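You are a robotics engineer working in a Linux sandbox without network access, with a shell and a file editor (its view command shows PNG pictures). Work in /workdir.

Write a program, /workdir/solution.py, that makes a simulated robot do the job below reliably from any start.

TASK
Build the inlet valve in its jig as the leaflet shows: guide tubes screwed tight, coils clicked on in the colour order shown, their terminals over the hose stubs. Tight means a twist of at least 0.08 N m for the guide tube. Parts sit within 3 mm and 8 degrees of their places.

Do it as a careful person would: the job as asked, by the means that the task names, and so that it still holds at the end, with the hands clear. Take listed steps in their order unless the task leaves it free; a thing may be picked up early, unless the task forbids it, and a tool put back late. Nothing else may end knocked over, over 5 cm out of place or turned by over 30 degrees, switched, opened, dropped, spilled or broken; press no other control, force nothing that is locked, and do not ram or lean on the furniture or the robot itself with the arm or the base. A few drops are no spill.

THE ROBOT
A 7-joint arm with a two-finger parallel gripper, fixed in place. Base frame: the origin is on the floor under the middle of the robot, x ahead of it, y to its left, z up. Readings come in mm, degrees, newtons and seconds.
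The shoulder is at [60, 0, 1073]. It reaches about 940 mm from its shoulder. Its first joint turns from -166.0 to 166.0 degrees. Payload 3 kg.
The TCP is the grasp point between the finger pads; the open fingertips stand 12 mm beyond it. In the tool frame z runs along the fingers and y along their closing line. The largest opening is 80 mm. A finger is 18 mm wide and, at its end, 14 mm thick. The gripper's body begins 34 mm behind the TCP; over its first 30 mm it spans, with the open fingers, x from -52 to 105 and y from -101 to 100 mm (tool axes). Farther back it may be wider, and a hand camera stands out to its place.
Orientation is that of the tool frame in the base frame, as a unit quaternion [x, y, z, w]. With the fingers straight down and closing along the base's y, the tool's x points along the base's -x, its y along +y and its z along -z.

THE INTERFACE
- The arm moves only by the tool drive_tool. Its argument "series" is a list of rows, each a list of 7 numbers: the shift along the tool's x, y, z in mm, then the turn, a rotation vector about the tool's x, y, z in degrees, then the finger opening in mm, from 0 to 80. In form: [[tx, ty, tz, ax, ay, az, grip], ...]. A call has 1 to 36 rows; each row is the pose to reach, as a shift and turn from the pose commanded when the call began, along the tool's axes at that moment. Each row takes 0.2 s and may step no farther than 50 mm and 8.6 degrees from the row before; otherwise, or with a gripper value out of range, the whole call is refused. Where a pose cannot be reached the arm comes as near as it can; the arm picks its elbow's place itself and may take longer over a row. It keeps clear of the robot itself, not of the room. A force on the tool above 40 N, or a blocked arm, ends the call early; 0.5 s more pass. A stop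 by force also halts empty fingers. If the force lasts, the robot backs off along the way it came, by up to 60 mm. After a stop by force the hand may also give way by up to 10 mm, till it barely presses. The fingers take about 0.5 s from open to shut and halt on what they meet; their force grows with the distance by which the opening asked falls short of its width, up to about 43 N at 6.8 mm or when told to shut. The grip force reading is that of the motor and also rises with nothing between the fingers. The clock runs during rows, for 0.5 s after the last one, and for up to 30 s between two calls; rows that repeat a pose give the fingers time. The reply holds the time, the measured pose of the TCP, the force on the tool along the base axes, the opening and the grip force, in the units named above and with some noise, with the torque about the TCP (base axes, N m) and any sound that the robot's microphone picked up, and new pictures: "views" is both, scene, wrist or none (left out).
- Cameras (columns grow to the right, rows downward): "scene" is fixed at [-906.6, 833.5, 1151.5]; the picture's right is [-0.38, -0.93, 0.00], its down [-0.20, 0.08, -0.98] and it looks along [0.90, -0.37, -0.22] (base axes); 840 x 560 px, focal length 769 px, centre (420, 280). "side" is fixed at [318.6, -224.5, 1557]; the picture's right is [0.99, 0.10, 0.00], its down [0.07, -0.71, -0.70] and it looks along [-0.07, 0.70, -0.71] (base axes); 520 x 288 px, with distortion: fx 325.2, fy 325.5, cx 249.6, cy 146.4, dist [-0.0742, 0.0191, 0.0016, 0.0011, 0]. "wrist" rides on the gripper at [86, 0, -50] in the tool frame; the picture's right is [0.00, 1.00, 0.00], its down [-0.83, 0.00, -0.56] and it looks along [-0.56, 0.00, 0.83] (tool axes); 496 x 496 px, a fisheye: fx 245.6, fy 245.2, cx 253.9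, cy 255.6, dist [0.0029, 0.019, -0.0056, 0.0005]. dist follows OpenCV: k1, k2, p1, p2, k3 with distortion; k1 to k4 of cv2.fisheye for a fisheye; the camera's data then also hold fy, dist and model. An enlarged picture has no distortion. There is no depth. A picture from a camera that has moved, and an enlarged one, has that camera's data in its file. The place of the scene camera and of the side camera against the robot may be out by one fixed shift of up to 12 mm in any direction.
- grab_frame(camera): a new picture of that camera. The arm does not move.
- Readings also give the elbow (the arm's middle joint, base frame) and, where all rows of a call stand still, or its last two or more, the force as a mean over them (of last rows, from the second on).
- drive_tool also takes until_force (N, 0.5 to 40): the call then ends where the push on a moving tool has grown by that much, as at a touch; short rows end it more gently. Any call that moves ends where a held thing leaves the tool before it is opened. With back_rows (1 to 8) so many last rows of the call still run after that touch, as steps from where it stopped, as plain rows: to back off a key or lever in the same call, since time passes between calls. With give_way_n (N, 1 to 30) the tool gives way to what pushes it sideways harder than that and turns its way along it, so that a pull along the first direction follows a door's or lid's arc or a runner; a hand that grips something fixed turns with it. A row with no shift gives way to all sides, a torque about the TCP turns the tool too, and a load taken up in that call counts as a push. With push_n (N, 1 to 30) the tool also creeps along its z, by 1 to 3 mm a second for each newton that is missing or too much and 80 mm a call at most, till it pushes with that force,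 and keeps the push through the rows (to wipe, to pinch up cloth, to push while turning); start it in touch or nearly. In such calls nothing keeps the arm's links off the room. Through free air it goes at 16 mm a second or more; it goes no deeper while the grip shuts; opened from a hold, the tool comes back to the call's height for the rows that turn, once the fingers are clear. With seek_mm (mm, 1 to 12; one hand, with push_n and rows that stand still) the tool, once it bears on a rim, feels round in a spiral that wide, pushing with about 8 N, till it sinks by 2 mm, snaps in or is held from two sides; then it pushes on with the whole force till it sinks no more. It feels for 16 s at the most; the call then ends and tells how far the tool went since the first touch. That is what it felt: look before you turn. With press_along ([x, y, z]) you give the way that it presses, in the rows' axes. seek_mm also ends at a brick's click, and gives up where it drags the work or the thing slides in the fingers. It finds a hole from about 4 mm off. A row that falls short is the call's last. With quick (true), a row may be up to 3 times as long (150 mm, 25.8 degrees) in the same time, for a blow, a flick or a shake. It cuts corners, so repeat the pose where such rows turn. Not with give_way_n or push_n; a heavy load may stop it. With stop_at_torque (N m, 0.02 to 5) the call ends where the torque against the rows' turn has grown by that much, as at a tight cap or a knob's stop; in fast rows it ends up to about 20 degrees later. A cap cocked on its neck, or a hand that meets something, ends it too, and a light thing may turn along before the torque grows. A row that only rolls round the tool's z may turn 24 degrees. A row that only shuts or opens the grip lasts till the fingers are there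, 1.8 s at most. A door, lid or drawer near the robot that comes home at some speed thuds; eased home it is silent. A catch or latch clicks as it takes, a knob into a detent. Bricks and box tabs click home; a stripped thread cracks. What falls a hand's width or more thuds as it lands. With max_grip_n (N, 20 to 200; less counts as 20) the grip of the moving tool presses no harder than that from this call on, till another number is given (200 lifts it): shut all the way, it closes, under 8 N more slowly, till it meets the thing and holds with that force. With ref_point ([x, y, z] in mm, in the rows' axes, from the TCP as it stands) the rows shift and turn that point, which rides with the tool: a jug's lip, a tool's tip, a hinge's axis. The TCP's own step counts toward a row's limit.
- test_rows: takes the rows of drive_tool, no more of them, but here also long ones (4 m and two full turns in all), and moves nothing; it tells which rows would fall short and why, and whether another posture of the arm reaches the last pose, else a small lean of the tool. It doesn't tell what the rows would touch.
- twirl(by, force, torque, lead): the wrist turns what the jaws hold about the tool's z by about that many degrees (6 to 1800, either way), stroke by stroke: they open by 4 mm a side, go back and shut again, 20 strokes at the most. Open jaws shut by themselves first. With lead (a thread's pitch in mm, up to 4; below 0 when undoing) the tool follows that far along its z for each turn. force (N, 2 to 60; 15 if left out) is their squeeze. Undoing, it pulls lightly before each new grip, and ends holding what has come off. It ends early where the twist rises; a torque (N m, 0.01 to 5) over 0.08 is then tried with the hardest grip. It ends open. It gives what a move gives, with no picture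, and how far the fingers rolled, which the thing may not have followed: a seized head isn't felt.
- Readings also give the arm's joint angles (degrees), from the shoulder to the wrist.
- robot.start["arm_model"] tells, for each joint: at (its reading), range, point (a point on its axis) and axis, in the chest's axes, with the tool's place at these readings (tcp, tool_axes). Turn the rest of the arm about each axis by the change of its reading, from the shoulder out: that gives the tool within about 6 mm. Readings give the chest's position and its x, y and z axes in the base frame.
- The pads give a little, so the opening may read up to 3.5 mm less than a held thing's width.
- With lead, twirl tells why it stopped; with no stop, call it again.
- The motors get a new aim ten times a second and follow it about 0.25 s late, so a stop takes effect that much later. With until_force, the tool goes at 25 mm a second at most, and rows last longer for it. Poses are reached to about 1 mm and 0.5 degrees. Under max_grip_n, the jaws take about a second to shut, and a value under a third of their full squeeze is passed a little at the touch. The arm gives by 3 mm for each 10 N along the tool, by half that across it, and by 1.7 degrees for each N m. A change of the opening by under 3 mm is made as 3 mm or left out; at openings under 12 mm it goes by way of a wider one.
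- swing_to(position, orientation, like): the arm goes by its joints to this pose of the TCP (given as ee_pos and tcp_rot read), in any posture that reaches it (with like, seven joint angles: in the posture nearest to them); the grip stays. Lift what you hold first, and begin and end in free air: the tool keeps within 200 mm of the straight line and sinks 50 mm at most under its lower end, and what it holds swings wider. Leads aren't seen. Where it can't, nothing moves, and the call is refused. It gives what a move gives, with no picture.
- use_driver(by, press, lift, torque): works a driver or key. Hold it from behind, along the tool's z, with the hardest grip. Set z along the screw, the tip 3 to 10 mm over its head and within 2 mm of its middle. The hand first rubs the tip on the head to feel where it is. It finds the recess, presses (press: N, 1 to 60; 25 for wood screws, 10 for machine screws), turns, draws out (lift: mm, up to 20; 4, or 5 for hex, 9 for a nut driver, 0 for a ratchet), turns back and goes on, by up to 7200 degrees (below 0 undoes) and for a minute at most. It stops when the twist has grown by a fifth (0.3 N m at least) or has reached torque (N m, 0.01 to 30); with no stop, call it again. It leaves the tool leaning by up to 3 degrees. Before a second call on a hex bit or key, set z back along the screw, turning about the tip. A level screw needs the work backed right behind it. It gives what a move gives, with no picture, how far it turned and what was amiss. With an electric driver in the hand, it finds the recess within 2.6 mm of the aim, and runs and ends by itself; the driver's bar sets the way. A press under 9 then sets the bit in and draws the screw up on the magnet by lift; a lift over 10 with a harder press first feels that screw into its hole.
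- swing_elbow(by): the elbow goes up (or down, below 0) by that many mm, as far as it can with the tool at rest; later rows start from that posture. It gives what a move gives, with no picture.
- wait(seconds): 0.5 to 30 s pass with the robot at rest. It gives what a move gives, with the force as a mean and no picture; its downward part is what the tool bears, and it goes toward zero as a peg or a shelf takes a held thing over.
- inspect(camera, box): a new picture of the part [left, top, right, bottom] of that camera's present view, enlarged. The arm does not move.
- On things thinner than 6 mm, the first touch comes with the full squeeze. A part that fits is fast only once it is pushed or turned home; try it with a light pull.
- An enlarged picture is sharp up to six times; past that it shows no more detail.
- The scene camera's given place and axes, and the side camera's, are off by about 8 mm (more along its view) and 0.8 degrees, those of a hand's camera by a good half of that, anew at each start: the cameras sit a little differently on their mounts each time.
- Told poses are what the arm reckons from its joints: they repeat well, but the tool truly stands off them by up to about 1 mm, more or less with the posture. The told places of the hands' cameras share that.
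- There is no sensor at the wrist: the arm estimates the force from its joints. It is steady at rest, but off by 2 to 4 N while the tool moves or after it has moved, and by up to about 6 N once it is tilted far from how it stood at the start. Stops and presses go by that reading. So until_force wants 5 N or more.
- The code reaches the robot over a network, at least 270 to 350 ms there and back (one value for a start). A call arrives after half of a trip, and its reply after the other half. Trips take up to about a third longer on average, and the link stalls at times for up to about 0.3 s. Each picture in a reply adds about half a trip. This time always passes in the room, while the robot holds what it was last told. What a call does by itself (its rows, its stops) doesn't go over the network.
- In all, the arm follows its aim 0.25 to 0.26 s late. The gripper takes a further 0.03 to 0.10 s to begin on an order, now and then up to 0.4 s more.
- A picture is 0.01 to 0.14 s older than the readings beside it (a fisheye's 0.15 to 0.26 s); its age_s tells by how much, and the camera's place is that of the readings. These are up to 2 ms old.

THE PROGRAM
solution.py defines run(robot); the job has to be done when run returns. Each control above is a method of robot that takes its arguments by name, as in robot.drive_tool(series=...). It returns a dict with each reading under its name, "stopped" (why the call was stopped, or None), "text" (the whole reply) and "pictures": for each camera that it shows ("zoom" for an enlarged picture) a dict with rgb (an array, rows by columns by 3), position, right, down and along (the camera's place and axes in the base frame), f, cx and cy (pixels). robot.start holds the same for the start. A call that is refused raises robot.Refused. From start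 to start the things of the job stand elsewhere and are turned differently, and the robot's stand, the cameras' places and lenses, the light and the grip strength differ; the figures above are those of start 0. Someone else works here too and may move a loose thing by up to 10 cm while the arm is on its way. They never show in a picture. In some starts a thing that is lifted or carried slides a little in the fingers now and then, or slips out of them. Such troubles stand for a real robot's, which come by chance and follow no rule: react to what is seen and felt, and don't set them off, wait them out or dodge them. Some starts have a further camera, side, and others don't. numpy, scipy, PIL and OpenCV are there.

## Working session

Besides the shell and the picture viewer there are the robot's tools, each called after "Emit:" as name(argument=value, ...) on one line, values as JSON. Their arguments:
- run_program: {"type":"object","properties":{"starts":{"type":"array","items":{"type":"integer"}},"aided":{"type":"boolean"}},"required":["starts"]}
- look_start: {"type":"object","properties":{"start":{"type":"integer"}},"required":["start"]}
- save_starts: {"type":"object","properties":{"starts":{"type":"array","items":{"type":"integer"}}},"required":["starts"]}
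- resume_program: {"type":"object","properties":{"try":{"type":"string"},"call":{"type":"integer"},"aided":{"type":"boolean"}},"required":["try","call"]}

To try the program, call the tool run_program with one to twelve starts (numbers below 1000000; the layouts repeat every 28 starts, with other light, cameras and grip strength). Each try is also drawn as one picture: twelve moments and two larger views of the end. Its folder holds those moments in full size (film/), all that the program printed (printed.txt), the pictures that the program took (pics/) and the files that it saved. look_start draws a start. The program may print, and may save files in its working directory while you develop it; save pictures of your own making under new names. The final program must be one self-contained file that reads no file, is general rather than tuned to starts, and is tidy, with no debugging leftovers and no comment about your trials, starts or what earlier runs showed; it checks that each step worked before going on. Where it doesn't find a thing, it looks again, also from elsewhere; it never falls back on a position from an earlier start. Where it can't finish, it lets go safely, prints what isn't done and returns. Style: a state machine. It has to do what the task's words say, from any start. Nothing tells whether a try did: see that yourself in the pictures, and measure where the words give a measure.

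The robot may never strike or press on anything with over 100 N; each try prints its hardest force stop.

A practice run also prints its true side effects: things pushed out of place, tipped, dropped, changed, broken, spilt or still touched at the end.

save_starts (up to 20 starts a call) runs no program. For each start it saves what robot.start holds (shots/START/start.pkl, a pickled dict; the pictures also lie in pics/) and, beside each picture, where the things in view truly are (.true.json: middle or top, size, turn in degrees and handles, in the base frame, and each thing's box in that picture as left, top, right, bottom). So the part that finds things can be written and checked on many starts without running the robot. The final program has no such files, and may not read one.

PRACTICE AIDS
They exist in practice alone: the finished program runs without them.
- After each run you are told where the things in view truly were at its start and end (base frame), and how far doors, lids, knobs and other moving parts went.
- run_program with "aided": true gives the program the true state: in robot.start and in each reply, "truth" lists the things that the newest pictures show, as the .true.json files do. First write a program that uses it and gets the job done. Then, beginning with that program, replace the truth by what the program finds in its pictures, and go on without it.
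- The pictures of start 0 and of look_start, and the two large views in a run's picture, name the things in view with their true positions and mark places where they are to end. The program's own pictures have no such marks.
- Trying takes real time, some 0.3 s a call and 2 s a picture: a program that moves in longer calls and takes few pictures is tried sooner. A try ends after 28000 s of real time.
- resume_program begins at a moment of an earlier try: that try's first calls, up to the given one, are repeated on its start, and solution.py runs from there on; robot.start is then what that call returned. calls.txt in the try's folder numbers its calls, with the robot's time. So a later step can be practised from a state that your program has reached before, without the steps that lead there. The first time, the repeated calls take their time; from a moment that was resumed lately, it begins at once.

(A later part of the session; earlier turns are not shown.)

```bash
cd /workdir && cat src/j_*
```

```text
# ---------------------------------------------------------------------------------------------------------------------
# Planning
# ---------------------------------------------------------------------------------------------------------------------

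APPROACH, LIFT, DRAG = 45.0, 50.0, 35.0
FAR = 3000.0
FLOORS = [box((-FAR, FAR), (-FAR, FAR), (-200, -BOARD_THICKNESS)), box((-350, 350), (-130, 130), (-100, 0))]
RACK = box((-306, -154), (-13.5, 13.5), (-9, 8))
JIG = [*(box(xs, (-33, 33), (-9, 8)) for xs in ((-113, -105), (105, 113))),
       *(box(xs, ys, (-9, 8)) for xs in ((-105, -89), (-14, 14), (89, 105)) for ys in ((-33, -25), (25, 33)))]
BODY_CORE = [box((-105, 105), (-25, 25), (-9, 2.2)), drum(10.1, -75, 75).placed(pose(turn(Y * 90), (0, 0, 12.5))),
             drum(15, 0, 33, INLET_X), *(drum(16, 0, SEAT_FLOOR, x) for x in SEAT_XS),
             *(drum(6.3, 0, 42.5).placed(pose(turn(X * 90), (x, 0, 12.2))) for x in SEAT_XS)]
BODY_BORES = [drum(13.5, 0, INLET_RIM, INLET_X), *(drum(16, 0, SEAT_RIM, x) for x in SEAT_XS)]
LEAFLET_SOLID = box((-218, 218), (-4, 310), (-170, 1.5))
LEAFLET_ZONE = [box((-400, 300), (260, 500), (0, 260)), box((-400, 300), (170, 500), (0, 130))]
BACK_OF_TABLE = box((-FAR, FAR), (370, FAR), (-20, 180))


@dataclass
class Station:
    """A tool pose with the posture that reaches it and the finger opening to have there."""
    tool: np.ndarray
    posture: np.ndarray
    opening: float = OPEN


@dataclass
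class Move:
    """A way to move a part from its pose, beginning at a station.

    It is gripped at a width, firmly or by a mere pinch, and set down at the tilt release if it isn't to go into the
    valve; or it is dragged by a stroke.
    """
    frame: np.ndarray
    station: Station
    width: float = 0.0
    release: np.ndarray = None
    firm: bool = True
    stroke: np.ndarray = None


class Room:
    """What is known of the workplace."""

    def __init__(self, board):
        self.board = self.body = board
        self.leaflet = None
        self.parts = []

    def move_body(self, body):
        """Takes a new measurement of the valve body, which its parts follow, and the board too if it is far off."""
        for part in self.parts:
            if part.fitted:
                part.frame = body @ inverse(self.body) @ part.frame
        self.body = body
        if gap(body, self.board)[0] > 4:
            self.board = body

    def loose(self, kind, colour):
        return [part for part in self.parts if part.kind is kind and part.colour == colour and not part.fitted]

    def floors(self):
        return [solid.placed(self.board) for solid in FLOORS]

    def cores(self):
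        """Those solids of the jig and the valve body that no part can be in."""
        return [solid.placed(self.board) for solid in JIG] + [solid.placed(self.body) for solid in BODY_CORE]

    def fixtures(self):
        """The rack, the jig, the valve body and the parts fitted to it."""
        return [RACK.placed(self.board), *self.cores(), *(solid.placed(self.body) for solid in BODY_BORES),
                *(solid for part in self.parts if part.fitted for solid in part.solids)]

    def others(self, without=None):
        """The loose parts and what stands behind the board; till the leaflet is found, wherever that might."""
        solids = [solid for part in self.parts if part is not without and not part.fitted for solid in part.solids]
        behind = [BACK_OF_TABLE, *(LEAFLET_ZONE if self.leaflet is None else [])]
        solids += [solid.placed(self.board) for solid in behind]
        return solids if self.leaflet is None else solids + [LEAFLET_SOLID.placed(self.leaflet)]

    def things(self, without=None):
        return self.fixtures() + self.others(without)

    def solids(self, without=None):
        return self.floors() + self.things(without)

    def taken(self, part):
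        """Whether a part would be in something known, other than an earlier part that it goes into or over."""
        fitted = [solid for other in self.parts if other.kind is part.kind for solid in other.solids]
        return nearest(self.cores() + self.others() + fitted, part.middle) < 2

    def footing(self, kind, frame, without=None):
        """By how much a part at a pose would float above everything or sink into something."""
        points = carry(frame, kind.shape.hull)
        return max(-nearest(self.floors() + self.cores(), points).min(), nearest(self.solids(without), points).min())

    def beyond_rim(self, point):
        """How far a point is outside the board's outline; below 0 over the board."""
        return (np.abs(carry(inverse(self.board), point)[..., :2]) - BOARD_HALF).max(-1)

    def floor(self, point):
        """The height of the board or the table under a point."""
        return self.board[2, 3] - BOARD_THICKNESS * (self.beyond_rim(point) > 0)


def backed(tools, distance):
    return tools @ shift(z=-distance)


def raised(tools, height):
    return shift(z=height) @ tools


def lowest(tools, spheres):
    """The height of the lowest of some spheres that ride with each tool pose."""
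    return (tools[:, 2, :3] @ spheres[:, :3].T - spheres[:, 3]).min(1) + tools[:, 2, 3]


def tightness(margin):
    return np.where(margin < 0, np.inf, 2.0 * np.exp(-np.maximum(margin, 0) / 3))


class Planner:
    """Chooses grips, places and ways that keep the hand and the arm clear."""

    def __init__(self, hand, room):
        self.hand, self.room, self.kinematics = hand, room, hand.kinematics
        self.shunned, self.taken_spots = [], []
        self.load = np.zeros((0, 4))
        self.chance = np.random.default_rng(0)

    def margins(self, tools, openings, without=None):
        """By how much the fingers and the hand are clear at each pose."""
        solids = self.room.solids(without)
        margins = (tool_clearance(solids, tools, HAND_POINTS) - HAND_MARGIN) / 3
        openings = np.broadcast_to(openings, len(tools))
        for opening in np.unique(openings):
            same = (openings == opening) & (margins >= 0)
            if same.any():
                fingers = tool_clearance(solids, tools[same], finger_points(opening)) - FINGER_MARGIN
                margins[same] = np.minimum(margins[same], fingers)
        return margins

    def reach(self, tools, near=None):
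        """The best posture for each pose and its cost, infinite if there is none."""
        postures, costs = self.kinematics.solutions(tools)
        clear = arm_clearance(self.kinematics, self.room.solids(), postures.reshape(-1, 7)).reshape(costs.shape)
        travel = np.abs(postures - (self.hand.posture if near is None else near)).max(2)
        folded = np.maximum(postures[..., 3] - 135, 0) / 15 * (0.3 + np.abs(np.sin(np.radians(postures[..., 4]))))
        costs = np.where(clear > ARM_MARGIN, 0.4 * costs + travel / 250 + np.exp(-clear / 20) + folded, np.inf)
        for posture in self.shunned:
            costs[(np.abs(postures - posture) < [12, 20, 30, 8, 30, 25, 40]).all(2)] = np.inf
        rows, best = np.arange(len(tools)), costs.argmin(1)
        return postures[rows, best], costs[rows, best]

    def workable(self, tools, widths, without, near=None):
        """Cost, posture and finger opening for working at each pose, coming and going by straight moves."""
        costs, openings = np.full(len(tools), np.inf), np.zeros(len(tools))
        for k, spare in enumerate(SPARE_OPENINGS):
            margins = self.margins(tools, widths + spare, without)
            for way in (backed(tools, APPROACH / 3), backed(tools, APPROACH * 2 / 3), backed(tools, APPROACH),
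                        raised(tools, LIFT / 2), raised(tools, LIFT)):
                free = margins >= 0
                margins[free] = np.minimum(margins[free], self.margins(way[free], widths[free] + spare, without) + 1)
            cost = tightness(margins) + 0.8 * k
            openings, costs = np.where(cost < costs, widths + spare, openings), np.minimum(cost, costs)
        postures, free = np.zeros((len(tools), 7)), np.isfinite(costs)
        if free.any():
            postures[free], effort = self.reach(tools[free], near)
            for way in (backed(tools[free], APPROACH), raised(tools[free], LIFT)):
                there, arrived = self.kinematics.converge(way, postures[free], 8, relax=False)
                effort = np.where(arrived, effort + 0.2 * self.kinematics.strain(there)[0], np.inf)
            costs[free] += effort
        return costs, postures, openings

    def cheapest(self, tools, widths, costs, without, wanted, near=None, batch=120, batches=25):
        """Works through poses by rising cost till enough are workable; gives their indices, costs and stations."""
        found = []
        order = np.argsort(costs)[:np.isfinite(costs).sum()]
        for start in range(0, min(len(order), batch * batches), batch):
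            index = order[start:start + batch]
            extra, postures, openings = self.workable(tools[index], widths[index], without, near)
            found += [(k, costs[k] + cost, Station(tools[k], posture, opening))
                      for k, cost, posture, opening in zip(index, extra, postures, openings) if np.isfinite(cost)]
            if sum(cost < costs[index[-1]] + 2.5 for _, cost, _ in found) >= wanted:
                break
        return sorted(found, key=lambda entry: entry[1])

    def top_grasp(self, part):
        """The move that takes a standing part straight from above, or None."""
        grips, frame = part.kind.top_grips, part.kind.twins(part.frame)[0]
        found = self.cheapest(frame @ grips.tools, grips.widths, grips.costs, part, 1)
        return Move(frame, found[0][2], grips.widths[0]) if found else None

    def at_valve(self, tools, opening, without=None):
        """The best of some poses at the valve, where the fingers have little room: its index and its station."""
        postures, costs = self.reach(tools)
        costs += tightness(self.margins(tools, opening, without) + 2)
        k = costs.argmin()
        if np.isinf(costs[k]):
            raise Trouble("the hand can't get at the valve")
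        return k, Station(tools[k], postures[k], opening)

    def free_spots(self, part):
        """Places on the board with room for a part, and their costs."""
        spots = carry(self.room.board, grid(np.arange(-320, 321, 40), [-108, -80, 70, 104], [0]))
        others = self.room.things(part) + [drum(30, -50, 50).placed(shift(*spot)) for spot in self.taken_spots[-3:]]
        room = np.minimum(nearest(others, spots + 4 * Z), nearest(others, spots + 30 * Z))
        out = np.linalg.norm((spots - self.kinematics.shoulder)[:, :2], axis=1)
        costs = (np.exp((35 - room) / 15) + np.linalg.norm(spots - part.middle, axis=1) / 500
                 + np.linalg.norm(spots - self.room.board[:3, 3], axis=1) / 700)
        keep = (room > 30) & (out > 350) & (out < 720)
        return spots[keep], costs[keep]

    def put_downs(self, part, held, width, release, near=None):
        """Costs and stations at which a part, held at the given pose in the tool's frame, is on the board."""
        spots, spot_costs = self.free_spots(part)
        centred = shift(*-carry(release, part.kind.shape.middle)[:2]) @ release @ inverse(held)
        tools = np.array([shift(*spot) @ spin(yaw) @ centred for spot in spots for yaw in range(0, 360, 20)])
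        tools = tools.reshape(-1, 4, 4)
        outward = unit((tools[:, :3, 3] - self.kinematics.shoulder) * [1, 1, 0])
        lean, lie = (np.einsum("ij,ij->i", frames[:, :3, 2], outward) for frames in (tools, tools @ held))
        costs = np.repeat(spot_costs, 18) + 0.5 * (1 - lean) + 0.7 * (1 + lie)
        costs[self.margins_on_floors(tools) < 0] = np.inf
        found = self.cheapest(tools, np.full(len(tools), width), costs, part, 8, near, batches=6)
        return [(cost, station) for _, cost, station in found]

    def margins_on_floors(self, tools):
        return tool_clearance(self.room.floors(), tools, HAND_CORNERS) - HAND_MARGIN

    def restaging(self, part, frame, grips, release):
        """The cheapest move by which a part can be taken up and let go on the board at a given tilt, or None."""
        pads = with_radius(grid([-PAD_HALF, PAD_HALF], [-20, 20], [FINGER_TIP]))
        for tilt, floor in ((frame, self.room.floor(frame[:3, 3]) - BOARD_THICKNESS), (release, 0)):
            tools = tilt @ grips.tools
            grips = grips[(tools[:, 2, 2] < -0.2) & (np.abs(tools[:, 2, 1]) < 0.5) & (lowest(tools, pads) > floor)]
        grips = grips[tool_clearance(self.room.floors(), frame @ grips.tools, pads) > FINGER_MARGIN]
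        picks, puts = frame @ grips.tools, release @ grips.tools
        above = lowest(puts, HAND_CORNERS) - HAND_MARGIN
        costs = (grips.costs + tightness(lowest(puts, pads) - FINGER_MARGIN) + 3 * np.abs(puts[:, 2, 1])
                 + tightness((above + BOARD_THICKNESS) / 6) + tightness(self.margins_on_floors(picks) / 3)
                 + 1.5 * ((1 + picks[:, 2, 2]) ** 2 + (1 + puts[:, 2, 2]) ** 2))
        plans, tried = [], []
        for k, cost, station in self.cheapest(picks, grips.widths, costs, part, 12):
            if len(plans) >= 3 or len(tried) >= 12:
                break
            if all(gap(station.tool, other)[1] > 5 or gap(station.tool, other)[0] > 6 for other in tried):
                tried.append(station.tool)
                found = self.put_downs(part, inverse(grips.tools[k]), grips.widths[k], release, station.posture)
                if found:
                    plans.append((cost + found[0][0], Move(frame, station, grips.widths[k], release)))
        return min(plans, key=lambda plan: plan[0])[1] if plans else None

    def progress(self, part):
        """A move that takes a standing part to the valve or brings another nearer to standing, or None."""
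        kind = part.kind
        twins = kind.twins(part.frame)
        flips = kind.flips(twins[0])
        if not flips:
            return self.top_grasp(part)
        moves = (self.restaging(part, frame, kind.grips, kind.release(rest, frame, slack))
                 for fewer, rest in kind.rests if fewer < flips for slack in sorted({0, kind.slack}) for frame in twins)
        return next(filter(None, moves), None)

    def clearing(self, part):
        """A move that takes a part as it lies to a free place, or None."""
        kind = part.kind
        frame = kind.twins(part.frame)[0]
        tilt = kind.resting(frame[:3, :3])
        if move := self.restaging(part, frame, kind.grips, tilt):
            return move
        grips, solids = pinches(kind.shape, frame), self.room.solids(part)
        grips = Grips.joined([grips[:0]] + [
            same[tool_clearance(solids, frame @ same.tools, pad_corners(width + SPARE_OPENINGS[-1])) > FINGER_MARGIN]
            for width in np.unique(grips.widths) for same in [grips[grips.widths == width]]])
        move = self.restaging(part, frame, grips.both_ways(), tilt)
        return move and replace(move, firm=False)

    def dragging(self, part):
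        """A stroke of the shut fingertips over a part toward the open, each time along another way, or None."""
        room, points = self.room, carry(part.frame, part.kind.shape.hull)
        things, strokes = room.things(part), turn(np.arange(0, 360, 30)[:, None] * Z) @ X * DRAG
        merits = [sum(nearest(things + room.floors(), points + share * stroke + 3 * Z).min() for share in (0.2, 0.5, 1))
                  + nearest(things, part.middle + stroke) / 4 - max(room.beyond_rim(part.middle + stroke), 0) / 10
                  for stroke in strokes]
        top = points[points[:, 2] > points[:, 2].max() - 1].mean(0)
        choices = grid(range(0, 360, 15), (-20, 0, 20), (-5, 0, 5), (-10, 0, 10))
        tools = np.array([pose(turn(Z * yaw) @ DOWN @ turn(Y * lean), top) @ shift(x, y, -FINGER_TIP)
                          for yaw, lean, x, y in choices])
        for stroke in strokes[np.roll(np.argsort(merits)[::-1][:4], -part.drags)]:
            ways = (backed(tools, APPROACH / 2), *(shift(*share * stroke) @ tools for share in (0, 0.3, 0.6, 1)))
            costs = tightness(np.min([self.margins(way, 0.0, part) for way in ways], 0) + 1)
            costs += np.abs(choices[:, 1:]) @ [0.03, 0.1, 0.05]
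            best = np.argsort(costs)[:60]
            postures, efforts = self.reach(tools[best])
            k = (costs[best] + efforts).argmin()
            if np.isfinite(costs[best[k]] + efforts[k]):
                return Move(part.frame, Station(tools[best[k]], postures[k], 0.0), stroke=stroke)
        return None

    def promising(self, part, held, stations):
        """The first of some put-down stations from which the work with the part can go on, else the very first."""
        tried = []
        for station in stations:
            if len(tried) < 8 and all(max(gap(station.tool, other)) > 45 for other in tried):
                tried.append(station.tool)
                landed = part.kind.toppled(station.tool @ held, self.room.board[2, 3])
                if self.progress(Part(part.kind, landed)):
                    return station
        return stations[0]

    def viewpoints(self, point, distance, without=None):
        """Tool poses from which the hand camera has a free sight of a point, with postures, costs and directions."""
        out = heading(point - self.kinematics.shoulder)
        choices = grid([distance, 1.3 * distance], np.arange(-180, 180, 30), [8, 22, 36, 50])
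        tools = np.array([self.hand.aimed(point, far, out + yaw, pitch) for far, yaw, pitch in choices])
        sights = unit((tools @ self.hand.camera)[:, :3, 3] - point)
        lines = point + sights[:, None] * np.arange(20, distance, 10)[:, None]
        free_sight = clearance(self.room.things(without), lines, np.zeros(lines.shape[1]))
        postures, costs = self.reach(tools)
        costs += 0.6 * (choices[:, 0] > distance) + np.clip(20 - free_sight, 0, None) / 8 + (choices[:, 2] / 70) ** 2
        costs[self.margins(tools, self.hand.grip) < 5] = np.inf
        return tools, postures, costs, sights

    def swings(self, start, end):
        """The stations at which to break a way by the joints so that no swing strays far, or None if it isn't clear."""
        postures = np.linspace(start.posture, end.posture, int(np.abs(end.posture - start.posture).max() / 2.5) + 3)
        tools = self.kinematics.forward(postures)[2]
        solids, spheres = self.room.solids(), np.concatenate([hand_points(self.hand.opening), self.load])
        margins = np.minimum(tool_clearance(solids, tools, spheres), arm_clearance(self.kinematics, solids, postures))
        way = tools[:, :3, 3]
        from_ends = np.linalg.norm(way[:, None] - way[[0, -1]], axis=2)
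        if (margins < np.minimum((margins[[0, -1]] - 2 + 0.15 * from_ends).min(1), 25)).any():
            return None
        stray = np.linalg.norm(np.cross(way - way[0], unit(way[-1] - way[0])), axis=1).max()
        if stray < 150 and way[:, 2].min() > way[[0, -1], 2].min() - 35:
            return [end]
        return [Station(tools[k], postures[k]) for k in np.arange(1, 4) * len(tools) // 4] + [end]

    def routes(self, goal):
        """Clear ways to a station as lists of stations, the most direct first."""
        here = Station(self.hand.tool, self.hand.posture)

        def near(station, tool):
            postures, arrived = self.kinematics.converge(tool[None], station.posture[None])
            return Station(tool, postures[0]) if arrived[0] else None

        def between(height):
            posture = (here.posture + goal.posture) / 2
            tool = self.kinematics.forward(posture)[2][0]
            tool = pose(aligning(tool[:3, 2], -Z) @ tool[:3, :3], (here.tool[:3, 3] + goal.tool[:3, 3]) / 2)
            tool[2, 3] = self.room.board[2, 3] + height
            return near(Station(tool, posture), tool)

        def over(station, height):
            inward = unit((self.kinematics.shoulder - station.tool[:3, 3]) * [1, 1, 0])
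            return near(station, moved(station.tool, (Z + 0.3 * inward) * height))

        def candidates():
            yield [goal]
            for height in (60, 130):
                up, down = over(here, height), over(goal, height)
                middle = between(100 + height)
                yield from ([up, goal], [down, goal], [middle, goal], [up, down, goal], [up, middle, down, goal])
            up, down = over(here, 60), over(goal, 60)
            for _ in range(80):
                posture = np.clip(self.chance.normal((here.posture + goal.posture) / 2, 25), self.kinematics.low + 5,
                                  self.kinematics.high - 5)
                aside = Station(self.kinematics.forward(posture)[2][0], posture)
                if 150 < aside.tool[2, 3] - self.room.board[2, 3] < 450:
                    yield list(filter(None, (up, aside, down, goal)))

        for route in filter(all, candidates()):
            legs = list(takewhile(bool, map(self.swings, [here] + route, route)))
            if len(legs) == len(route):
                yield sum(legs, [])

    def travel(self, tool, posture):
        """Takes the hand and its load to a pose."""
        goal = Station(tool, self.kinematics.converge(tool[None], posture[None], 12, relax=False)[0][0])
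        for _ in range(2):
            for route in self.routes(goal):
                before = self.hand.reply
                if all(self.hand.swing(station.tool, station.posture) and not self.hand.stopped for station in route):
                    return
                if self.hand.reply is not before:
                    break
            else:
                break
        self.shunned.append(posture)
        raise NoWay("the arm finds no clear way")
```

```bash
cd /workdir && cat src/m_* src/n_*
```

```text
SPOTS = grid(np.arange(-540, 541, PATCH), np.arange(-160, 321, PATCH), [0])
WIDE_TILES = grid(np.arange(-344, 345, 172), [-92, 102], [0])
FIXTURE_TILES = grid([-80, 0, 80], [-5], [0]), grid([-270, -190], [0], [0])
CLOSE_TILES = grid(np.arange(-480, 481, 120), [-130, -10, 110, 230], [0])


class Finder:
    """Finds parts on the board and the table."""

    def __init__(self, eyes, room):
        self.eyes, self.room = eyes, room

    def locate(self, part, span):
        """Looks at a part from close by and takes its pose; tells whether it is there."""
        kind, radius = part.kind, part.kind.shape.radius + 25
        views = self.eyes.views(part.middle, radius, 190, 2, part)
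        if not views:
            return False
        frame, score = Recogniser(part, views, self.room).locate(span)
        if score < 0.6 * kind.least_support:
            return False
        front = -frame[:3, 1] * (kind is COILS)
        unseen_front = kind is COILS and max(front @ unit(view.eye - part.middle) for view in views) < 0.1
        if unseen_front or score < kind.least_support + 0.1 or kind.flips(frame) % 1 or len(views) < 2:
            views += self.eyes.views(part.middle, radius, 190, 1, part, views, front)
            part.frame = frame if score > kind.least_support else part.frame
            frame, score = Recogniser(part, views, self.room).locate(span)
        if score < kind.least_support or part.colour and colour_of(Part(kind, frame), views) != part.colour:
            return False
        part.frame = frame
        return True

    def sweep(self, wanted, tiles, radius, distance, spare, lodged=False):
        """Looks over some tiles for the wanted parts, following up a few false suggestions for each kind."""
        room, views = self.room, []
        for tile in tiles:
            views += self.eyes.views(carry(room.board, tile), radius, distance, 2 + (len(tiles) < 4))
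        covered = np.linalg.norm(SPOTS[:, None] - tiles, axis=2).min(1) < radius
        search = Search(views, room, carry(room.board, SPOTS[covered]), lodged)
        for (kind, colour), count in wanted.items():
            rejected = []
            for frame in search.suggestions(kind, colour):
                part = Part(kind, frame, colour)
                if room.taken(part) or any(np.linalg.norm(part.middle - spot) < 8 for spot in rejected):
                    continue
                if self.locate(part, 12 if colour else 8) and not room.taken(part):
                    room.parts.append(part)
                    count -= 1
                else:
                    rejected.append(part.middle)
                if not count or len(rejected) > spare:
                    break

    def sweeps(self, hint):
        """Sweeps over the board, beginning where a missing part was last thought to be, if anywhere."""
        if hint is not None:
            middle = carry(inverse(self.room.board), hint) * [1, 1, 0]
            yield middle[None], 150, 340, 2
            yield from ((tiles, 105, 230, 3, True) for tiles in FIXTURE_TILES
                        if np.linalg.norm(tiles - middle, axis=1).min() < 110)
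        yield WIDE_TILES, 150, 340, 7
        yield from ((tiles, 105, 230, 5, True) for tiles in FIXTURE_TILES)

    def close_sweeps(self, hint):
        """Sweeps from close by over the board and the table round it."""
        places = carry(self.room.board, CLOSE_TILES)
        order = np.argsort(np.linalg.norm(places - (self.room.board[:3, 3] if hint is None else hint), axis=1))
        for group in np.array_split(order[nearest(self.room.others(), places[order] + 80 * Z) > 2], 5):
            yield CLOSE_TILES[group], 105, 250, 3

    def find(self, needed, sweeps):
        """Searches till the room knows as many loose parts as needed of each kind and colour."""
        for sweep in sweeps:
            missing = needed - Counter((part.kind, part.colour) for part in self.room.parts
                                       if not part.fitted and not part.doubtful)
            if not missing:
                break
            self.sweep(missing, *sweep)

    def review(self, point):
        """Looks at the loose parts round a point once more and forgets those that are gone."""
        for part in list(self.room.parts):
            if not part.fitted and np.linalg.norm(part.middle - point) < 100 and not self.locate(part, 16):
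                self.room.parts.remove(part)


# ---------------------------------------------------------------------------------------------------------------------
# Handling parts
# ---------------------------------------------------------------------------------------------------------------------

TOUCH, HOVER = 6.0, 18.0
TIGHT_TORQUE, THREAD_PITCH, THREAD_RUN = 0.13, 1.5, 4.7
PLACE_TOLERANCE, TURN_TOLERANCE = 2.2, 5.0


@dataclass(eq=False)
class Place:
    """Where a part belongs: its pose on the body, and how high over that it enters, is past all rims and bears."""
    kind: Kind
    colour: str
    frame: np.ndarray
    entry: float
    inside: float = 4.0
    bearing: float = 0.0
    part: Part = None
    fast: bool = False
    right: bool = False
    rechecks: int = 0

    def __str__(self):
        where = "in the inlet" if self.frame[0, 3] == INLET_X else f"on seat {SEAT_XS.index(self.frame[0, 3]) + 1}"
        return " ".join(filter(None, (self.colour, self.kind.name, where)))


def leaflet_steps(colours):
    return [Place(STRAINERS, "yellow", shift(INLET_X, 0, 33.8), 14),
            *(Place(DIAPHRAGMS, None, shift(x, 0, 23.0), 12) for x in SEAT_XS),
            *(Place(PLUNGERS, None, shift(x, 0, 34.0), 10) for x in SEAT_XS),
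            *(Place(TUBES, None, shift(x, 0, 26.8), 38, THREAD_RUN + 1.8, THREAD_RUN) for x in SEAT_XS),
            *(Place(COILS, colour, shift(x, 0, 46.0), 36, 5.0, 1.0) for x, colour in zip(SEAT_XS, colours))]


class Handler:
    """Takes, carries, sets down and fits parts. While a part is held, the room doesn't list it."""

    def __init__(self, hand, room, planner, eyes):
        self.hand, self.room, self.planner, self.eyes = hand, room, planner, eyes
        self.part = self.held = None
        self.width, self.firm = 0.0, True

    def hold(self, held):
        self.held = held
        self.planner.load = with_radius(carry(held, self.part.kind.shape.hull[::2]))

    def forget(self):
        """Gives the held part back to the room, where the hand now has it."""
        self.part.frame = self.hand.tool @ self.held
        self.room.parts.append(self.part)
        self.part, self.planner.load, self.hand.least_opening = None, np.zeros((0, 4)), -np.inf

    def approach(self, part, station):
        """Goes to just before a grasp and measures the part again from there."""
        kind = part.kind
        self.hand.set_grip(station.opening)
        self.planner.travel(backed(station.tool, APPROACH), station.posture)
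        views = self.eyes.look_twice(part.middle, kind.shape.radius + 12, part)
        frame = refit(kind, part.frame, views)
        if support(kind.shape, frame, views[-1:]) < 0.85 * kind.least_support:
            raise Trouble(f"the {kind.name} isn't where it was")
        part.frame = frame

    def grasp(self, part, move):
        """Closes the fingers on a part."""
        hand, kind, opening = self.hand, part.kind, move.station.opening
        part.frame, grip = move.frame, inverse(move.frame) @ move.station.tool
        self.approach(part, move.station)
        tool = part.frame @ grip
        if gap(tool, move.station.tool)[0] > 2.5 and self.planner.margins(tool[None], opening, part)[0] < -0.8:
            raise Trouble(f"the {kind.name} has shifted to where this grip has no room")
        hand.glide(backed(tool, APPROACH - 10))
        hand.glide(backed(tool, 5), 5, until_force=10)
        if not hand.stopped:
            hand.glide(tool, 1.5, until_force=TOUCH)
        if gap(hand.tool, tool)[0] > 3:
            raise Trouble(f"the fingers met something on the way to the {kind.name}")
        if hand.stopped:
            hand.glide(backed(hand.tool, 0.6))
        hand.set_grip(0, max_grip_n=28 if kind is TUBES else 40)
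        if hand.stopped:
            hand.set_grip(0)
        if not (max(move.width - 4.2, 0.45 * move.width) if move.firm else 1.5) < hand.opening < move.width + 2:
            hand.set_grip(opening)
            raise Trouble(f"the fingers didn't close on the {kind.name} as they should")
        self.room.parts.remove(part)
        self.part, self.width, self.firm = part, hand.opening + 0.6, move.firm
        self.hold(shift(*(inverse(hand.tool) @ tool)[:3, 3] * [1, 0, 1]) @ inverse(grip))
        hand.least_opening, hand.sounds = 0.4 * hand.opening, []

    def drag(self, part, move):
        """Sets the shut fingertips on a part and draws it along."""
        hand, tool = self.hand, move.station.tool
        part.drags += 1
        hand.set_grip(0)
        self.planner.travel(backed(tool, APPROACH), move.station.posture)
        hand.glide(backed(tool, 7), 5, until_force=10)
        if not hand.stopped:
            hand.glide(backed(tool, -3), 1, until_force=5)
            hand.glide(moved(hand.aim, move.stroke - 1.5 * Z), 2, until_force=12)
        part.frame = moved(part.frame, 0.6 * (hand.tool - tool)[:3, 3] * [1, 1, 0])
        self.back_off()
        hand.set_grip(OPEN)

    def lift(self):
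        self.hand.glide(raised(self.hand.aim, LIFT), 12)

    def check_hold(self):
        """Follows a slide of the part in the fingers; tells whether there was one."""
        hand, kind = self.hand, self.part.kind
        views = [self.eyes.look(carry(hand.tool @ self.held, kind.shape.middle), kind.shape.radius + 14)]
        frame = refit_in_hand(kind.shape, hand.tool @ self.held, hand.tool, views)
        if support(kind.shape, frame, views) < 0.6 * kind.least_support:
            hand.glide(hand.aim)
            raise Trouble(f"the {kind.name} doesn't show in the fingers as it should")
        distance, turned = gap(np.eye(4), inverse(hand.tool) @ frame @ inverse(self.held))
        slid = distance > 1.3 or turned > 6
        if slid:
            self.hold(inverse(hand.tool) @ frame)
        return slid

    def let_go(self, opening):
        self.forget()
        self.hand.set_grip(opening)
        self.back_off()

    def unclamp(self):
        """Gets the hand clear of whatever it may have closed on."""
        if self.hand.grip < self.hand.opening - 1:
            self.hand.set_grip(self.hand.opening + 4)
        self.back_off()

    def back_off(self):
        self.hand.glide(backed(self.hand.aim, APPROACH), 10, until_force=15)

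    def set_down(self, release):
        """Lets the held part go at a free place on the board, at the given tilt."""
        hand, planner, part = self.hand, self.planner, self.part
        for _ in range(5):
            stations = [station for _, station in planner.put_downs(part, self.held, self.width, release)]
            if not stations:
                break
            station = planner.promising(part, self.held, stations)
            try:
                planner.travel(raised(station.tool, LIFT), station.posture)
            except NoWay:
                continue
            target = station.tool @ self.held
            slid = self.firm and self.check_hold()
            tool = target @ inverse(self.held)
            if slid and (gap(tool, station.tool)[1] > 10 or planner.margins(tool[None], station.opening)[0] < -0.8):
                continue
            hand.glide(raised(tool, LIFT - 10))
            hand.glide(raised(tool, 5), 5, until_force=8)
            if not hand.stopped:
                hand.glide(raised(tool, -5), 1, until_force=5)
            if hand.tool[2, 3] < tool[2, 3] + 8:
                self.let_go(station.opening)
                part.frame = part.kind.toppled(part.frame, self.room.board[2, 3])
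                return
            planner.taken_spots.append(target[:3, 3])
            self.lift()
        raise Trouble(f"there is no place to set the {part.kind.name} down")

    def put_away(self):
        """Sets the held part down in any way, standing if it nearly does."""
        hand, kind = self.hand, self.part.kind
        frame = kind.levelled(hand.tool @ self.held)
        _, rest, off = kind.nearest_rest(frame)
        for release in [rest] * (off < 45) + [kind.resting(frame[:3, :3])]:
            try:
                return self.set_down(release)
            except Dropped:
                raise
            except Trouble as trouble:
                print(f"Setting down: {trouble}")
        hand.glide(raised(hand.aim, self.room.floor(hand.tool[:3, 3]) - hand.tool[2, 3]), 5, until_force=TOUCH)
        self.let_go(self.width + 6)

    def measure_body(self, views):
        body = fit(BODY, self.room.body, views, (2, 1.2, 0.7, 0.5), LEVEL)
        if support(BODY, body, views) < 0.3:
            body, score = locate_body(self.room.body, views, 12)
            if score < 0.3:
                raise Trouble("the valve body isn't where it was")
        self.room.move_body(body)

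    def hover(self, place):
        """Brings the held part over its place; gives the pose on the body that the part is to take."""
        frames = np.array([place.frame @ spin(yaw) for yaw in range(0, 360, place.kind.period or 15)])
        for _ in range(4):
            k, station = self.planner.at_valve(self.room.body @ frames @ inverse(self.held), self.width + 3)
            with suppress(NoWay):
                self.planner.travel(raised(station.tool, place.entry + HOVER), station.posture)
                return frames[k]
        raise Trouble(f"the arm can't bring the {place}")

    def insert(self, place):
        """Puts the held part into its place till it bears there."""
        hand, kind, frame = self.hand, place.kind, self.hover(place)
        for _ in range(3):
            views = self.eyes.look_twice(carry(self.room.body @ frame, [0, 0, -10]), 70)
            for view in views:
                view.blockers.append((kind.shape, view.told @ inverse(MOUNT) @ self.held))
            self.measure_body(views)
            self.check_hold()
            if angle(self.held[:3, 2], -Z) > 12 or abs(inverse(self.held)[2, 3] - kind.top_height) > 7:
                raise Trouble(f"the {kind.name} has slid too far in the fingers")
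            tool = self.room.body @ frame @ inverse(self.held)
            hand.sounds.clear()
            hand.glide(raised(tool, place.entry + 5), 5, until_force=10)
            hand.glide(raised(tool, place.bearing - 1.5), 2, until_force=TOUCH + 1)
            if hand.tool[2, 3] - tool[2, 3] > place.inside - 0.7:
                hand.feel(10, 3)
            if hand.tool[2, 3] - tool[2, 3] < place.inside:
                return
            hand.glide(raised(hand.aim, tool[2, 3] + place.entry + HOVER - hand.tool[2, 3]), 5)
        raise Trouble(f"the {place} doesn't go in")

    def straighten(self, place):
        """Turns a held part that sits in its place to the heading that it should have, if any."""
        if place.kind.period:
            off = heading((inverse(self.room.body @ place.frame) @ self.hand.tool @ self.held)[:3, 0])
            self.hand.glide(self.hand.aim @ spin(wrap(off, place.kind.period)), stop_at_torque=0.4)

    def press(self, force):
        """Pushes the held part home."""
        self.hand.glide(raised(self.hand.aim, -0.6 * force), 1.0, until_force=force)

    def tighten(self):
        """Screws the held tube in and lets it go; tells whether the twist reached the torque."""
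        hand = self.hand
        hand.glide(raised(hand.tool, -1.5), 1.0, until_force=TOUCH)
        self.forget()
        tight = any("torque asked for" in hand.twirl(720, 15, TIGHT_TORQUE, THREAD_PITCH) for _ in range(3))
        self.unclamp()
        return tight

    def misfit(self, place, views):
        """Takes the pose of a place's part from pictures; gives its distance and angle from where it belongs."""
        self.measure_body(views)
        part, target = place.part, self.room.body @ place.frame
        frame, credit = Recogniser(part, views, self.room).seated(target)
        part.seen = credit > 0.85 * part.kind.least_support
        if not part.seen:
            return np.inf, np.inf
        part.frame = frame
        turned = wrap(heading((inverse(target) @ frame)[:3, 0]), part.kind.period) if part.kind.period else 0
        return gap(frame, target)[0], np.hypot(angle(frame[:3, 2], Z), turned)
```

Emit:
run_program(starts=[76,77,78,80,81,83], aided=true)

```text
start 76: the program ran to its end; ended at 4231 s after 2126 calls; force stops 0; side effects: none; picture: runs/027_start76/film.png
truly, at the start (base frame, mm): diaphragm middle [337.0, 591.0, 764.0], turned -14.0 degrees; plunger middle [218.0, 426.0, 745.0], turned 138.0 degrees; diaphragm middle [121.0, 680.0, 764.0], turned -7.0 degrees; plunger middle [391.0, 637.0, 768.0], turned -82.0 degrees; diaphragm middle [76.0, 755.0, 764.0], turned -45.0 degrees; plunger middle [244.0, 778.0, 768.0], turned 16.0 degrees; inlet strainer middle [230.0, 711.0, 767.0], turned 11.0 degrees; guide tube middle [621.0, 405.0, 767.0], turned -25.0 degrees; red coil middle [533.0, 418.0, 769.0], turned -44.0 degrees; guide tube middle [307.0, 384.0, 767.0], turned -84.0 degrees; blue coil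 middle [413.0, 279.0, 769.0], turned -135.0 degrees; guide tube middle [310.0, 313.0, 753.0], turned -81.0 degrees; green coil middle [573.0, 343.0, 769.0], turned 63.0 degrees
truly, at the end (base frame, mm): diaphragm middle [336.0, 513.0, 786.0], turned 94.0 degrees; plunger middle [372.0, 477.0, 802.0], turned 137.0 degrees; diaphragm middle [301.0, 548.0, 786.0], turned -3.0 degrees; plunger middle [301.0, 548.0, 802.0], turned -85.0 degrees; diaphragm middle [371.0, 478.0, 786.0], turned -77.0 degrees; plunger middle [336.0, 512.0, 802.0], turned -5.0 degrees; inlet strainer middle [265.0, 584.0, 801.0], turned -45.0 degrees; guide tube middle [371.0, 477.0, 808.0], turned 71.0 degrees; red coil middle [295.0, 543.0, 816.0], turned -45.0 degrees; guide tube middle [336.0, 513.0, 808.0], turned -109.0 degrees; blue coil middle [330.0, 507.0, 816.0], turned -45.0 degrees; guide tube middle [300.0, 548.0, 808.0], turned 55.0 degrees; green coil middle [366.0, 472.0, 816.0], turned -45.0 degrees; inlet valve body middle [312.0, 524.0, 778.0], turned -45.0 degrees; inlet valve board middle [318.0, 530.0, 751.0], turned -45.0 degrees; inlet valve leaflet middle [538.0, 732.0, 873.0], turned -61.0 degrees
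truly, parts that move: orange gun brake knob turns from 0 (shut) to 180 (open) degrees: 0 at the start, 0 to 0 on the way, 0 at the end
real 2472 cpu 574 MB 560 pics 478 feels 0 not done 0 [] 11 ["GRASP: the strainer isn't where it was", 'RESTAGE: there is no place to set the plunger down', 'slid', "RESTAGE: the guide tube isn't where it was", 'RESTAGE: there is no place to set the coil down'] 27

start 77: the program ran to its end; ended at 2608 s after 1292 calls; force stops 0; side effects: none; picture: runs/027_start77/film.png
truly, at the start (base frame, mm): diaphragm middle [706.0, 300.0, 764.0], turned -70.0 degrees; plunger middle [508.0, 218.0, 768.0], turned -152.0 degrees; diaphragm middle [471.0, 330.0, 763.0], turned -7.0 degrees; plunger middle [530.0, 88.0, 768.0], turned -19.0 degrees; diaphragm middle [654.0, 188.0, 764.0], turned -97.0 degrees; plunger middle [574.0, 496.0, 768.0], turned -87.0 degrees; inlet strainer middle [675.0, 368.0, 767.0], turned 53.0 degrees; guide tube middle [581.0, -214.0, 761.0], turned -104.0 degrees; red coil middle [534.0, -21.0, 769.0], turned 36.0 degrees; guide tube middle [698.0, -175.0, 767.0], turned -124.0 degrees; blue coil middle [441.0, 19.0, 757.0], turned -56.0 degrees; guide tube middle [779.0, 48.0, 753.0], turned 156.0 degrees; green coil middle [434.0, -87.0, 756.0], turned -102.0 degrees; inlet valve body middle [591.0, 150.0, 778.0], turned -90.0 degrees; inlet valve board middle [600.0, 150.0, 751.0], turned -90.0 degrees
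truly, at the end (base frame, mm): diaphragm middle [600.0, 125.0, 786.0], turned -112.0 degrees; plunger middle [600.0, 175.0, 802.0], turned -177.0 degrees; diaphragm middle [601.0, 75.0, 786.0], turned -42.0 degrees; plunger middle [600.0, 75.0, 802.0], turned 74.0 degrees; diaphragm middle [600.0, 175.0, 786.0], turned -106.0 degrees; plunger middle [600.0, 125.0, 802.0], turned 168.0 degrees; inlet strainer middle [600.0, 225.0, 801.0], turned 90.0 degrees; guide tube middle [600.0, 125.0, 808.0], turned -122.0 degrees; red coil middle [592.0, 175.0, 816.0], turned -90.0 degrees; guide tube middle [600.0, 175.0, 808.0], turned -61.0 degrees; blue coil middle [593.0, 125.0, 816.0], turned -90.0 degrees; guide tube middle [600.0, 75.0, 808.0], turned 28.0 degrees; green coil middle [593.0, 75.0, 816.0], turned -89.0 degrees; inlet valve body middle [591.0, 150.0, 778.0], turned -90.0 degrees; inlet valve board middle [600.0, 150.0, 751.0], turned -90.0 degrees; inlet valve leaflet middle [893.0, 122.0, 873.0], turned -84.0 degrees
truly, parts that move: clear tape end turns from 0 (shut) to 140 (open) degrees: 0 at the start, 0 to 0 on the way, 0 at the end; orange gun brake knob turns from 0 (shut) to 180 (open) degrees: 0 at the start, 0 to 0 on the way, 0 at the end; orange gun hub turns from 0 (shut) to 360 (open) degrees: -0 at the start, -0 to -0 on the way, -0 at the end
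real 1697 cpu 295 MB 533 pics 281 feels 2 not done 0 [] 5 ["CLEAR: the fingers didn't close on the guide tube as they should"] 11

start 78: the program ran to its end; ended at 3527 s after 1795 calls; force stops 0; side effects: none; picture: runs/027_start78/film.png
truly, at the start (base frame, mm): diaphragm middle [585.0, 348.0, 764.0], turned -25.0 degrees; plunger middle [449.0, 615.0, 754.0], turned 159.0 degrees; diaphragm middle [610.0, 305.0, 764.0], turned 99.0 degrees; plunger middle [390.0, 467.0, 768.0], turned 177.0 degrees; diaphragm middle [406.0, 545.0, 764.0], turned -92.0 degrees; plunger middle [459.0, 430.0, 768.0], turned -165.0 degrees; inlet strainer middle [434.0, 343.0, 767.0], turned -173.0 degrees; guide tube middle [382.0, 364.0, 767.0], turned 87.0 degrees; red coil middle [342.0, 75.0, 756.0], turned -87.0 degrees; guide tube middle [494.0, -150.0, 753.0], turned -97.0 degrees; blue coil middle [643.0, -34.0, 765.0], turned -121.0 degrees; guide tube middle [481.0, 45.0, 767.0], turned -170.0 degrees; green coil middle [390.0, -18.0, 769.0], turned 130.0 degrees; inlet valve body middle [491.0, 250.0, 778.0], turned -90.0 degrees; inlet valve board middle [500.0, 250.0, 751.0], turned -90.0 degrees
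truly, at the end (base frame, mm): diaphragm middle [500.0, 175.0, 786.0], turned 0.0 degrees; diaphragm middle [500.0, 275.0, 786.0], turned 97.0 degrees; diaphragm middle [499.0, 225.0, 786.0], turned -97.0 degrees; inlet strainer middle [500.0, 325.0, 801.0], turned -88.0 degrees; guide tube middle [500.0, 275.0, 808.0], turned -82.0 degrees; red coil middle [492.0, 275.0, 816.0], turned -90.0 degrees; guide tube middle [500.0, 175.0, 808.0], turned 30.0 degrees; blue coil middle [492.0, 225.0, 816.0], turned -90.0 degrees; guide tube middle [500.0, 225.0, 808.0], turned 101.0 degrees; green coil middle [492.0, 175.0, 816.0], turned -90.0 degrees; inlet valve body middle [491.0, 250.0, 778.0], turned -90.0 degrees; inlet valve board middle [500.0, 250.0, 751.0], turned -90.0 degrees; inlet valve leaflet middle [778.0, 272.0, 873.0], turned -82.0 degrees
truly, parts that move: orange gun brake knob turns from 0 (shut) to 180 (open) degrees: 0 at the start, 0 to 0 on the way, 0 at the end; orange gun hub turns from 0 (shut) to 360 (open) degrees: -0 at the start, -0 to -0 on the way, -0 at the end
real 2136 cpu 422 MB 552 pics 402 feels 1 not done 0 [] 8 ['slid', 'slid', "INSERT: the hand can't get at the valve", 'slid', 'slid'] 23

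start 80: the program ran to its end; ended at 4039 s after 1960 calls; force stops 0; side effects: none; picture: runs/027_start80/film.png
truly, at the start (base frame, mm): diaphragm middle [309.0, 526.0, 755.0], turned -20.0 degrees; plunger middle [523.0, 664.0, 754.0], turned 100.0 degrees; diaphragm middle [518.0, 424.0, 764.0], turned -23.0 degrees; plunger middle [329.0, 330.0, 768.0], turned 159.0 degrees; diaphragm middle [455.0, 661.0, 755.0], turned 3.0 degrees; plunger middle [421.0, 544.0, 768.0], turned -77.0 degrees; inlet strainer middle [336.0, 371.0, 767.0], turned 156.0 degrees; guide tube middle [457.0, 0.0, 767.0], turned -120.0 degrees; red coil middle [283.0, 276.0, 762.0], turned 98.0 degrees; guide tube middle [579.0, 125.0, 763.0], turned -4.0 degrees; blue coil middle [316.0, 180.0, 769.0], turned -132.0 degrees; guide tube middle [571.0, 46.0, 767.0], turned 33.0 degrees; green coil middle [537.0, 365.0, 769.0], turned 176.0 degrees; inlet valve body middle [441.0, 300.0, 778.0], turned -90.0 degrees; inlet valve board middle [450.0, 300.0, 751.0], turned -90.0 degrees
truly, at the end (base frame, mm): diaphragm middle [450.0, 276.0, 786.0], turned -172.0 degrees; plunger middle [449.0, 226.0, 802.0], turned -20.0 degrees; diaphragm middle [450.0, 326.0, 786.0], turned 0.0 degrees; diaphragm middle [450.0, 226.0, 786.0], turned -125.0 degrees; inlet strainer middle [449.0, 375.0, 801.0], turned -90.0 degrees; guide tube middle [450.0, 225.0, 808.0], turned -123.0 degrees; red coil middle [442.0, 325.0, 816.0], turned -90.0 degrees; guide tube middle [450.0, 275.0, 808.0], turned 166.0 degrees; blue coil middle [442.0, 275.0, 816.0], turned -90.0 degrees; guide tube middle [450.0, 325.0, 808.0], turned -66.0 degrees; green coil middle [442.0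, 225.0, 816.0], turned -90.0 degrees; inlet valve body middle [441.0, 300.0, 778.0], turned -90.0 degrees; inlet valve board middle [450.0, 300.0, 751.0], turned -90.0 degrees; inlet valve leaflet middle [753.0, 287.0, 873.0], turned -78.0 degrees
truly, parts that move: orange gun hub turns from 0 (shut) to 360 (open) degrees: -0 at the start, -0 to -0 on the way, -0 at the end
real 2431 cpu 595 MB 549 pics 466 feels 0 not done 0 [] 8 ['slid', "VERIFY: the valve body isn't where it was"] 18

start 81: the program ran to its end; ended at 3708 s after 1911 calls; force stops 0; side effects: none; picture: runs/027_start81/film.png
truly, at the start (base frame, mm): diaphragm middle [320.0, 619.0, 764.0], turned -139.0 degrees; plunger middle [68.0, 750.0, 768.0], turned -39.0 degrees; diaphragm middle [43.0, 534.0, 755.0], turned -115.0 degrees; plunger middle [122.0, 810.0, 768.0], turned 19.0 degrees; diaphragm middle [-137.0, 708.0, 750.0], turned 12.0 degrees; plunger middle [12.0, 634.0, 768.0], turned 142.0 degrees; inlet strainer middle [51.0, 595.0, 767.0], turned 164.0 degrees; guide tube middle [309.0, 503.0, 767.0], turned -3.0 degrees; red coil middle [278.0, 368.0, 769.0], turned -144.0 degrees; guide tube middle [170.0, 453.0, 767.0], turned -113.0 degrees; blue coil middle [389.0, 519.0, 769.0], turned -161.0 degrees; guide tube middle [344.0, 323.0, 758.0], turned -18.0 degrees; green coil middle [137.0, 728.0, 769.0], turned 17.0 degrees
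truly, at the end (base frame, mm): diaphragm middle [194.0, 584.0, 786.0], turned 149.0 degrees; diaphragm middle [159.0, 619.0, 786.0], turned -5.0 degrees; diaphragm middle [124.0, 654.0, 786.0], turned -36.0 degrees; inlet strainer middle [89.0, 689.0, 801.0], turned -45.0 degrees; guide tube middle [124.0, 654.0, 808.0], turned -156.0 degrees; red coil middle [119.0, 649.0, 816.0], turned -45.0 degrees; guide tube middle [159.0, 619.0, 808.0], turned 165.0 degrees; blue coil middle [154.0, 613.0, 816.0], turned -44.0 degrees; guide tube middle [195.0, 583.0, 808.0], turned -79.0 degrees; green coil middle [190.0, 578.0, 816.0], turned -45.0 degrees; inlet valve body middle [136.0, 630.0, 778.0], turned -45.0 degrees; inlet valve board middle [141.0, 637.0, 751.0], turned -45.0 degrees; inlet valve leaflet middle [373.0, 818.0, 873.0], turned -42.0 degrees
truly, parts that move: orange gun brake knob turns from 0 (shut) to 180 (open) degrees: 0 at the start, 0 to 0 on the way, 0 at the end; orange gun hub turns from 0 (shut) to 360 (open) degrees: -0 at the start, -0 to -0 on the way, -0 at the end
real 2402 cpu 609 MB 549 pics 436 feels 2 not done 0 [] 8 ['slid', 'RESTAGE: the arm finds no clear way', 'slid', 'slid'] 20

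start 83: the program ran to its end; ended at 3090 s after 1505 calls; force stops 0; side effects: none; picture: runs/027_start83/film.png
truly, at the start (base frame, mm): diaphragm middle [491.0, 194.0, 764.0], turned 118.0 degrees; plunger middle [373.0, 233.0, 768.0], turned 39.0 degrees; diaphragm middle [462.0, 512.0, 764.0], turned 147.0 degrees; plunger middle [649.0, 582.0, 745.0], turned 42.0 degrees; diaphragm middle [625.0, 416.0, 764.0], turned -10.0 degrees; plunger middle [574.0, 358.0, 768.0], turned -32.0 degrees; inlet strainer middle [355.0, 600.0, 753.0], turned -145.0 degrees; guide tube middle [386.0, 311.0, 767.0], turned -145.0 degrees; red coil middle [600.0, 293.0, 769.0], turned -102.0 degrees; guide tube middle [528.0, 134.0, 767.0], turned 48.0 degrees; blue coil middle [598.0, 164.0, 769.0], turned 69.0 degrees; guide tube middle [327.0, 86.0, 753.0], turned 64.0 degrees; green coil middle [447.0, 110.0, 769.0], turned -107.0 degrees; inlet valve body middle [491.0, 350.0, 778.0], turned -90.0 degrees; inlet valve board middle [500.0, 350.0, 751.0], turned -90.0 degrees; inlet valve leaflet middle [765.0, 341.0, 873.0], turned -93.0 degrees
truly, at the end (base frame, mm): diaphragm middle [500.0, 275.0, 786.0], turned -94.0 degrees; plunger middle [500.0, 375.0, 802.0], turned 16.0 degrees; diaphragm middle [501.0, 325.0, 786.0], turned 143.0 degrees; plunger middle [501.0, 325.0, 802.0], turned -51.0 degrees; diaphragm middle [501.0, 375.0, 786.0], turned 31.0 degrees; plunger middle [472.0, 391.0, 760.0], turned 46.0 degrees; inlet strainer middle [500.0, 425.0, 801.0], turned -90.0 degrees; guide tube middle [386.0, 311.0, 767.0], turned -145.0 degrees; red coil middle [597.0, 293.0, 769.0], turned -101.0 degrees; guide tube middle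 [528.0, 134.0, 767.0], turned 48.0 degrees; blue coil middle [598.0, 164.0, 769.0], turned 69.0 degrees; guide tube middle [327.0, 86.0, 753.0], turned 64.0 degrees; green coil middle [447.0, 110.0, 769.0], turned -107.0 degrees; inlet valve body middle [492.0, 350.0, 778.0], turned -90.0 degrees; inlet valve board middle [500.0, 350.0, 751.0], turned -90.0 degrees; inlet valve leaflet middle [765.0, 341.0, 873.0], turned -93.0 degrees
truly, parts that move: orange gun brake knob turns from 0 (shut) to 180 (open) degrees: 0 at the start, 0 to 0 on the way, 0 at the end
real 2010 cpu 628 MB 507 pics 338 feels 1 not done 7 ['Not done: plunger on seat 3'] 3 ['DRAG: no plunger gets to stand', 'DRAG: no plunger gets to stand', 'DRAG: no plunger gets to stand'] 9
```

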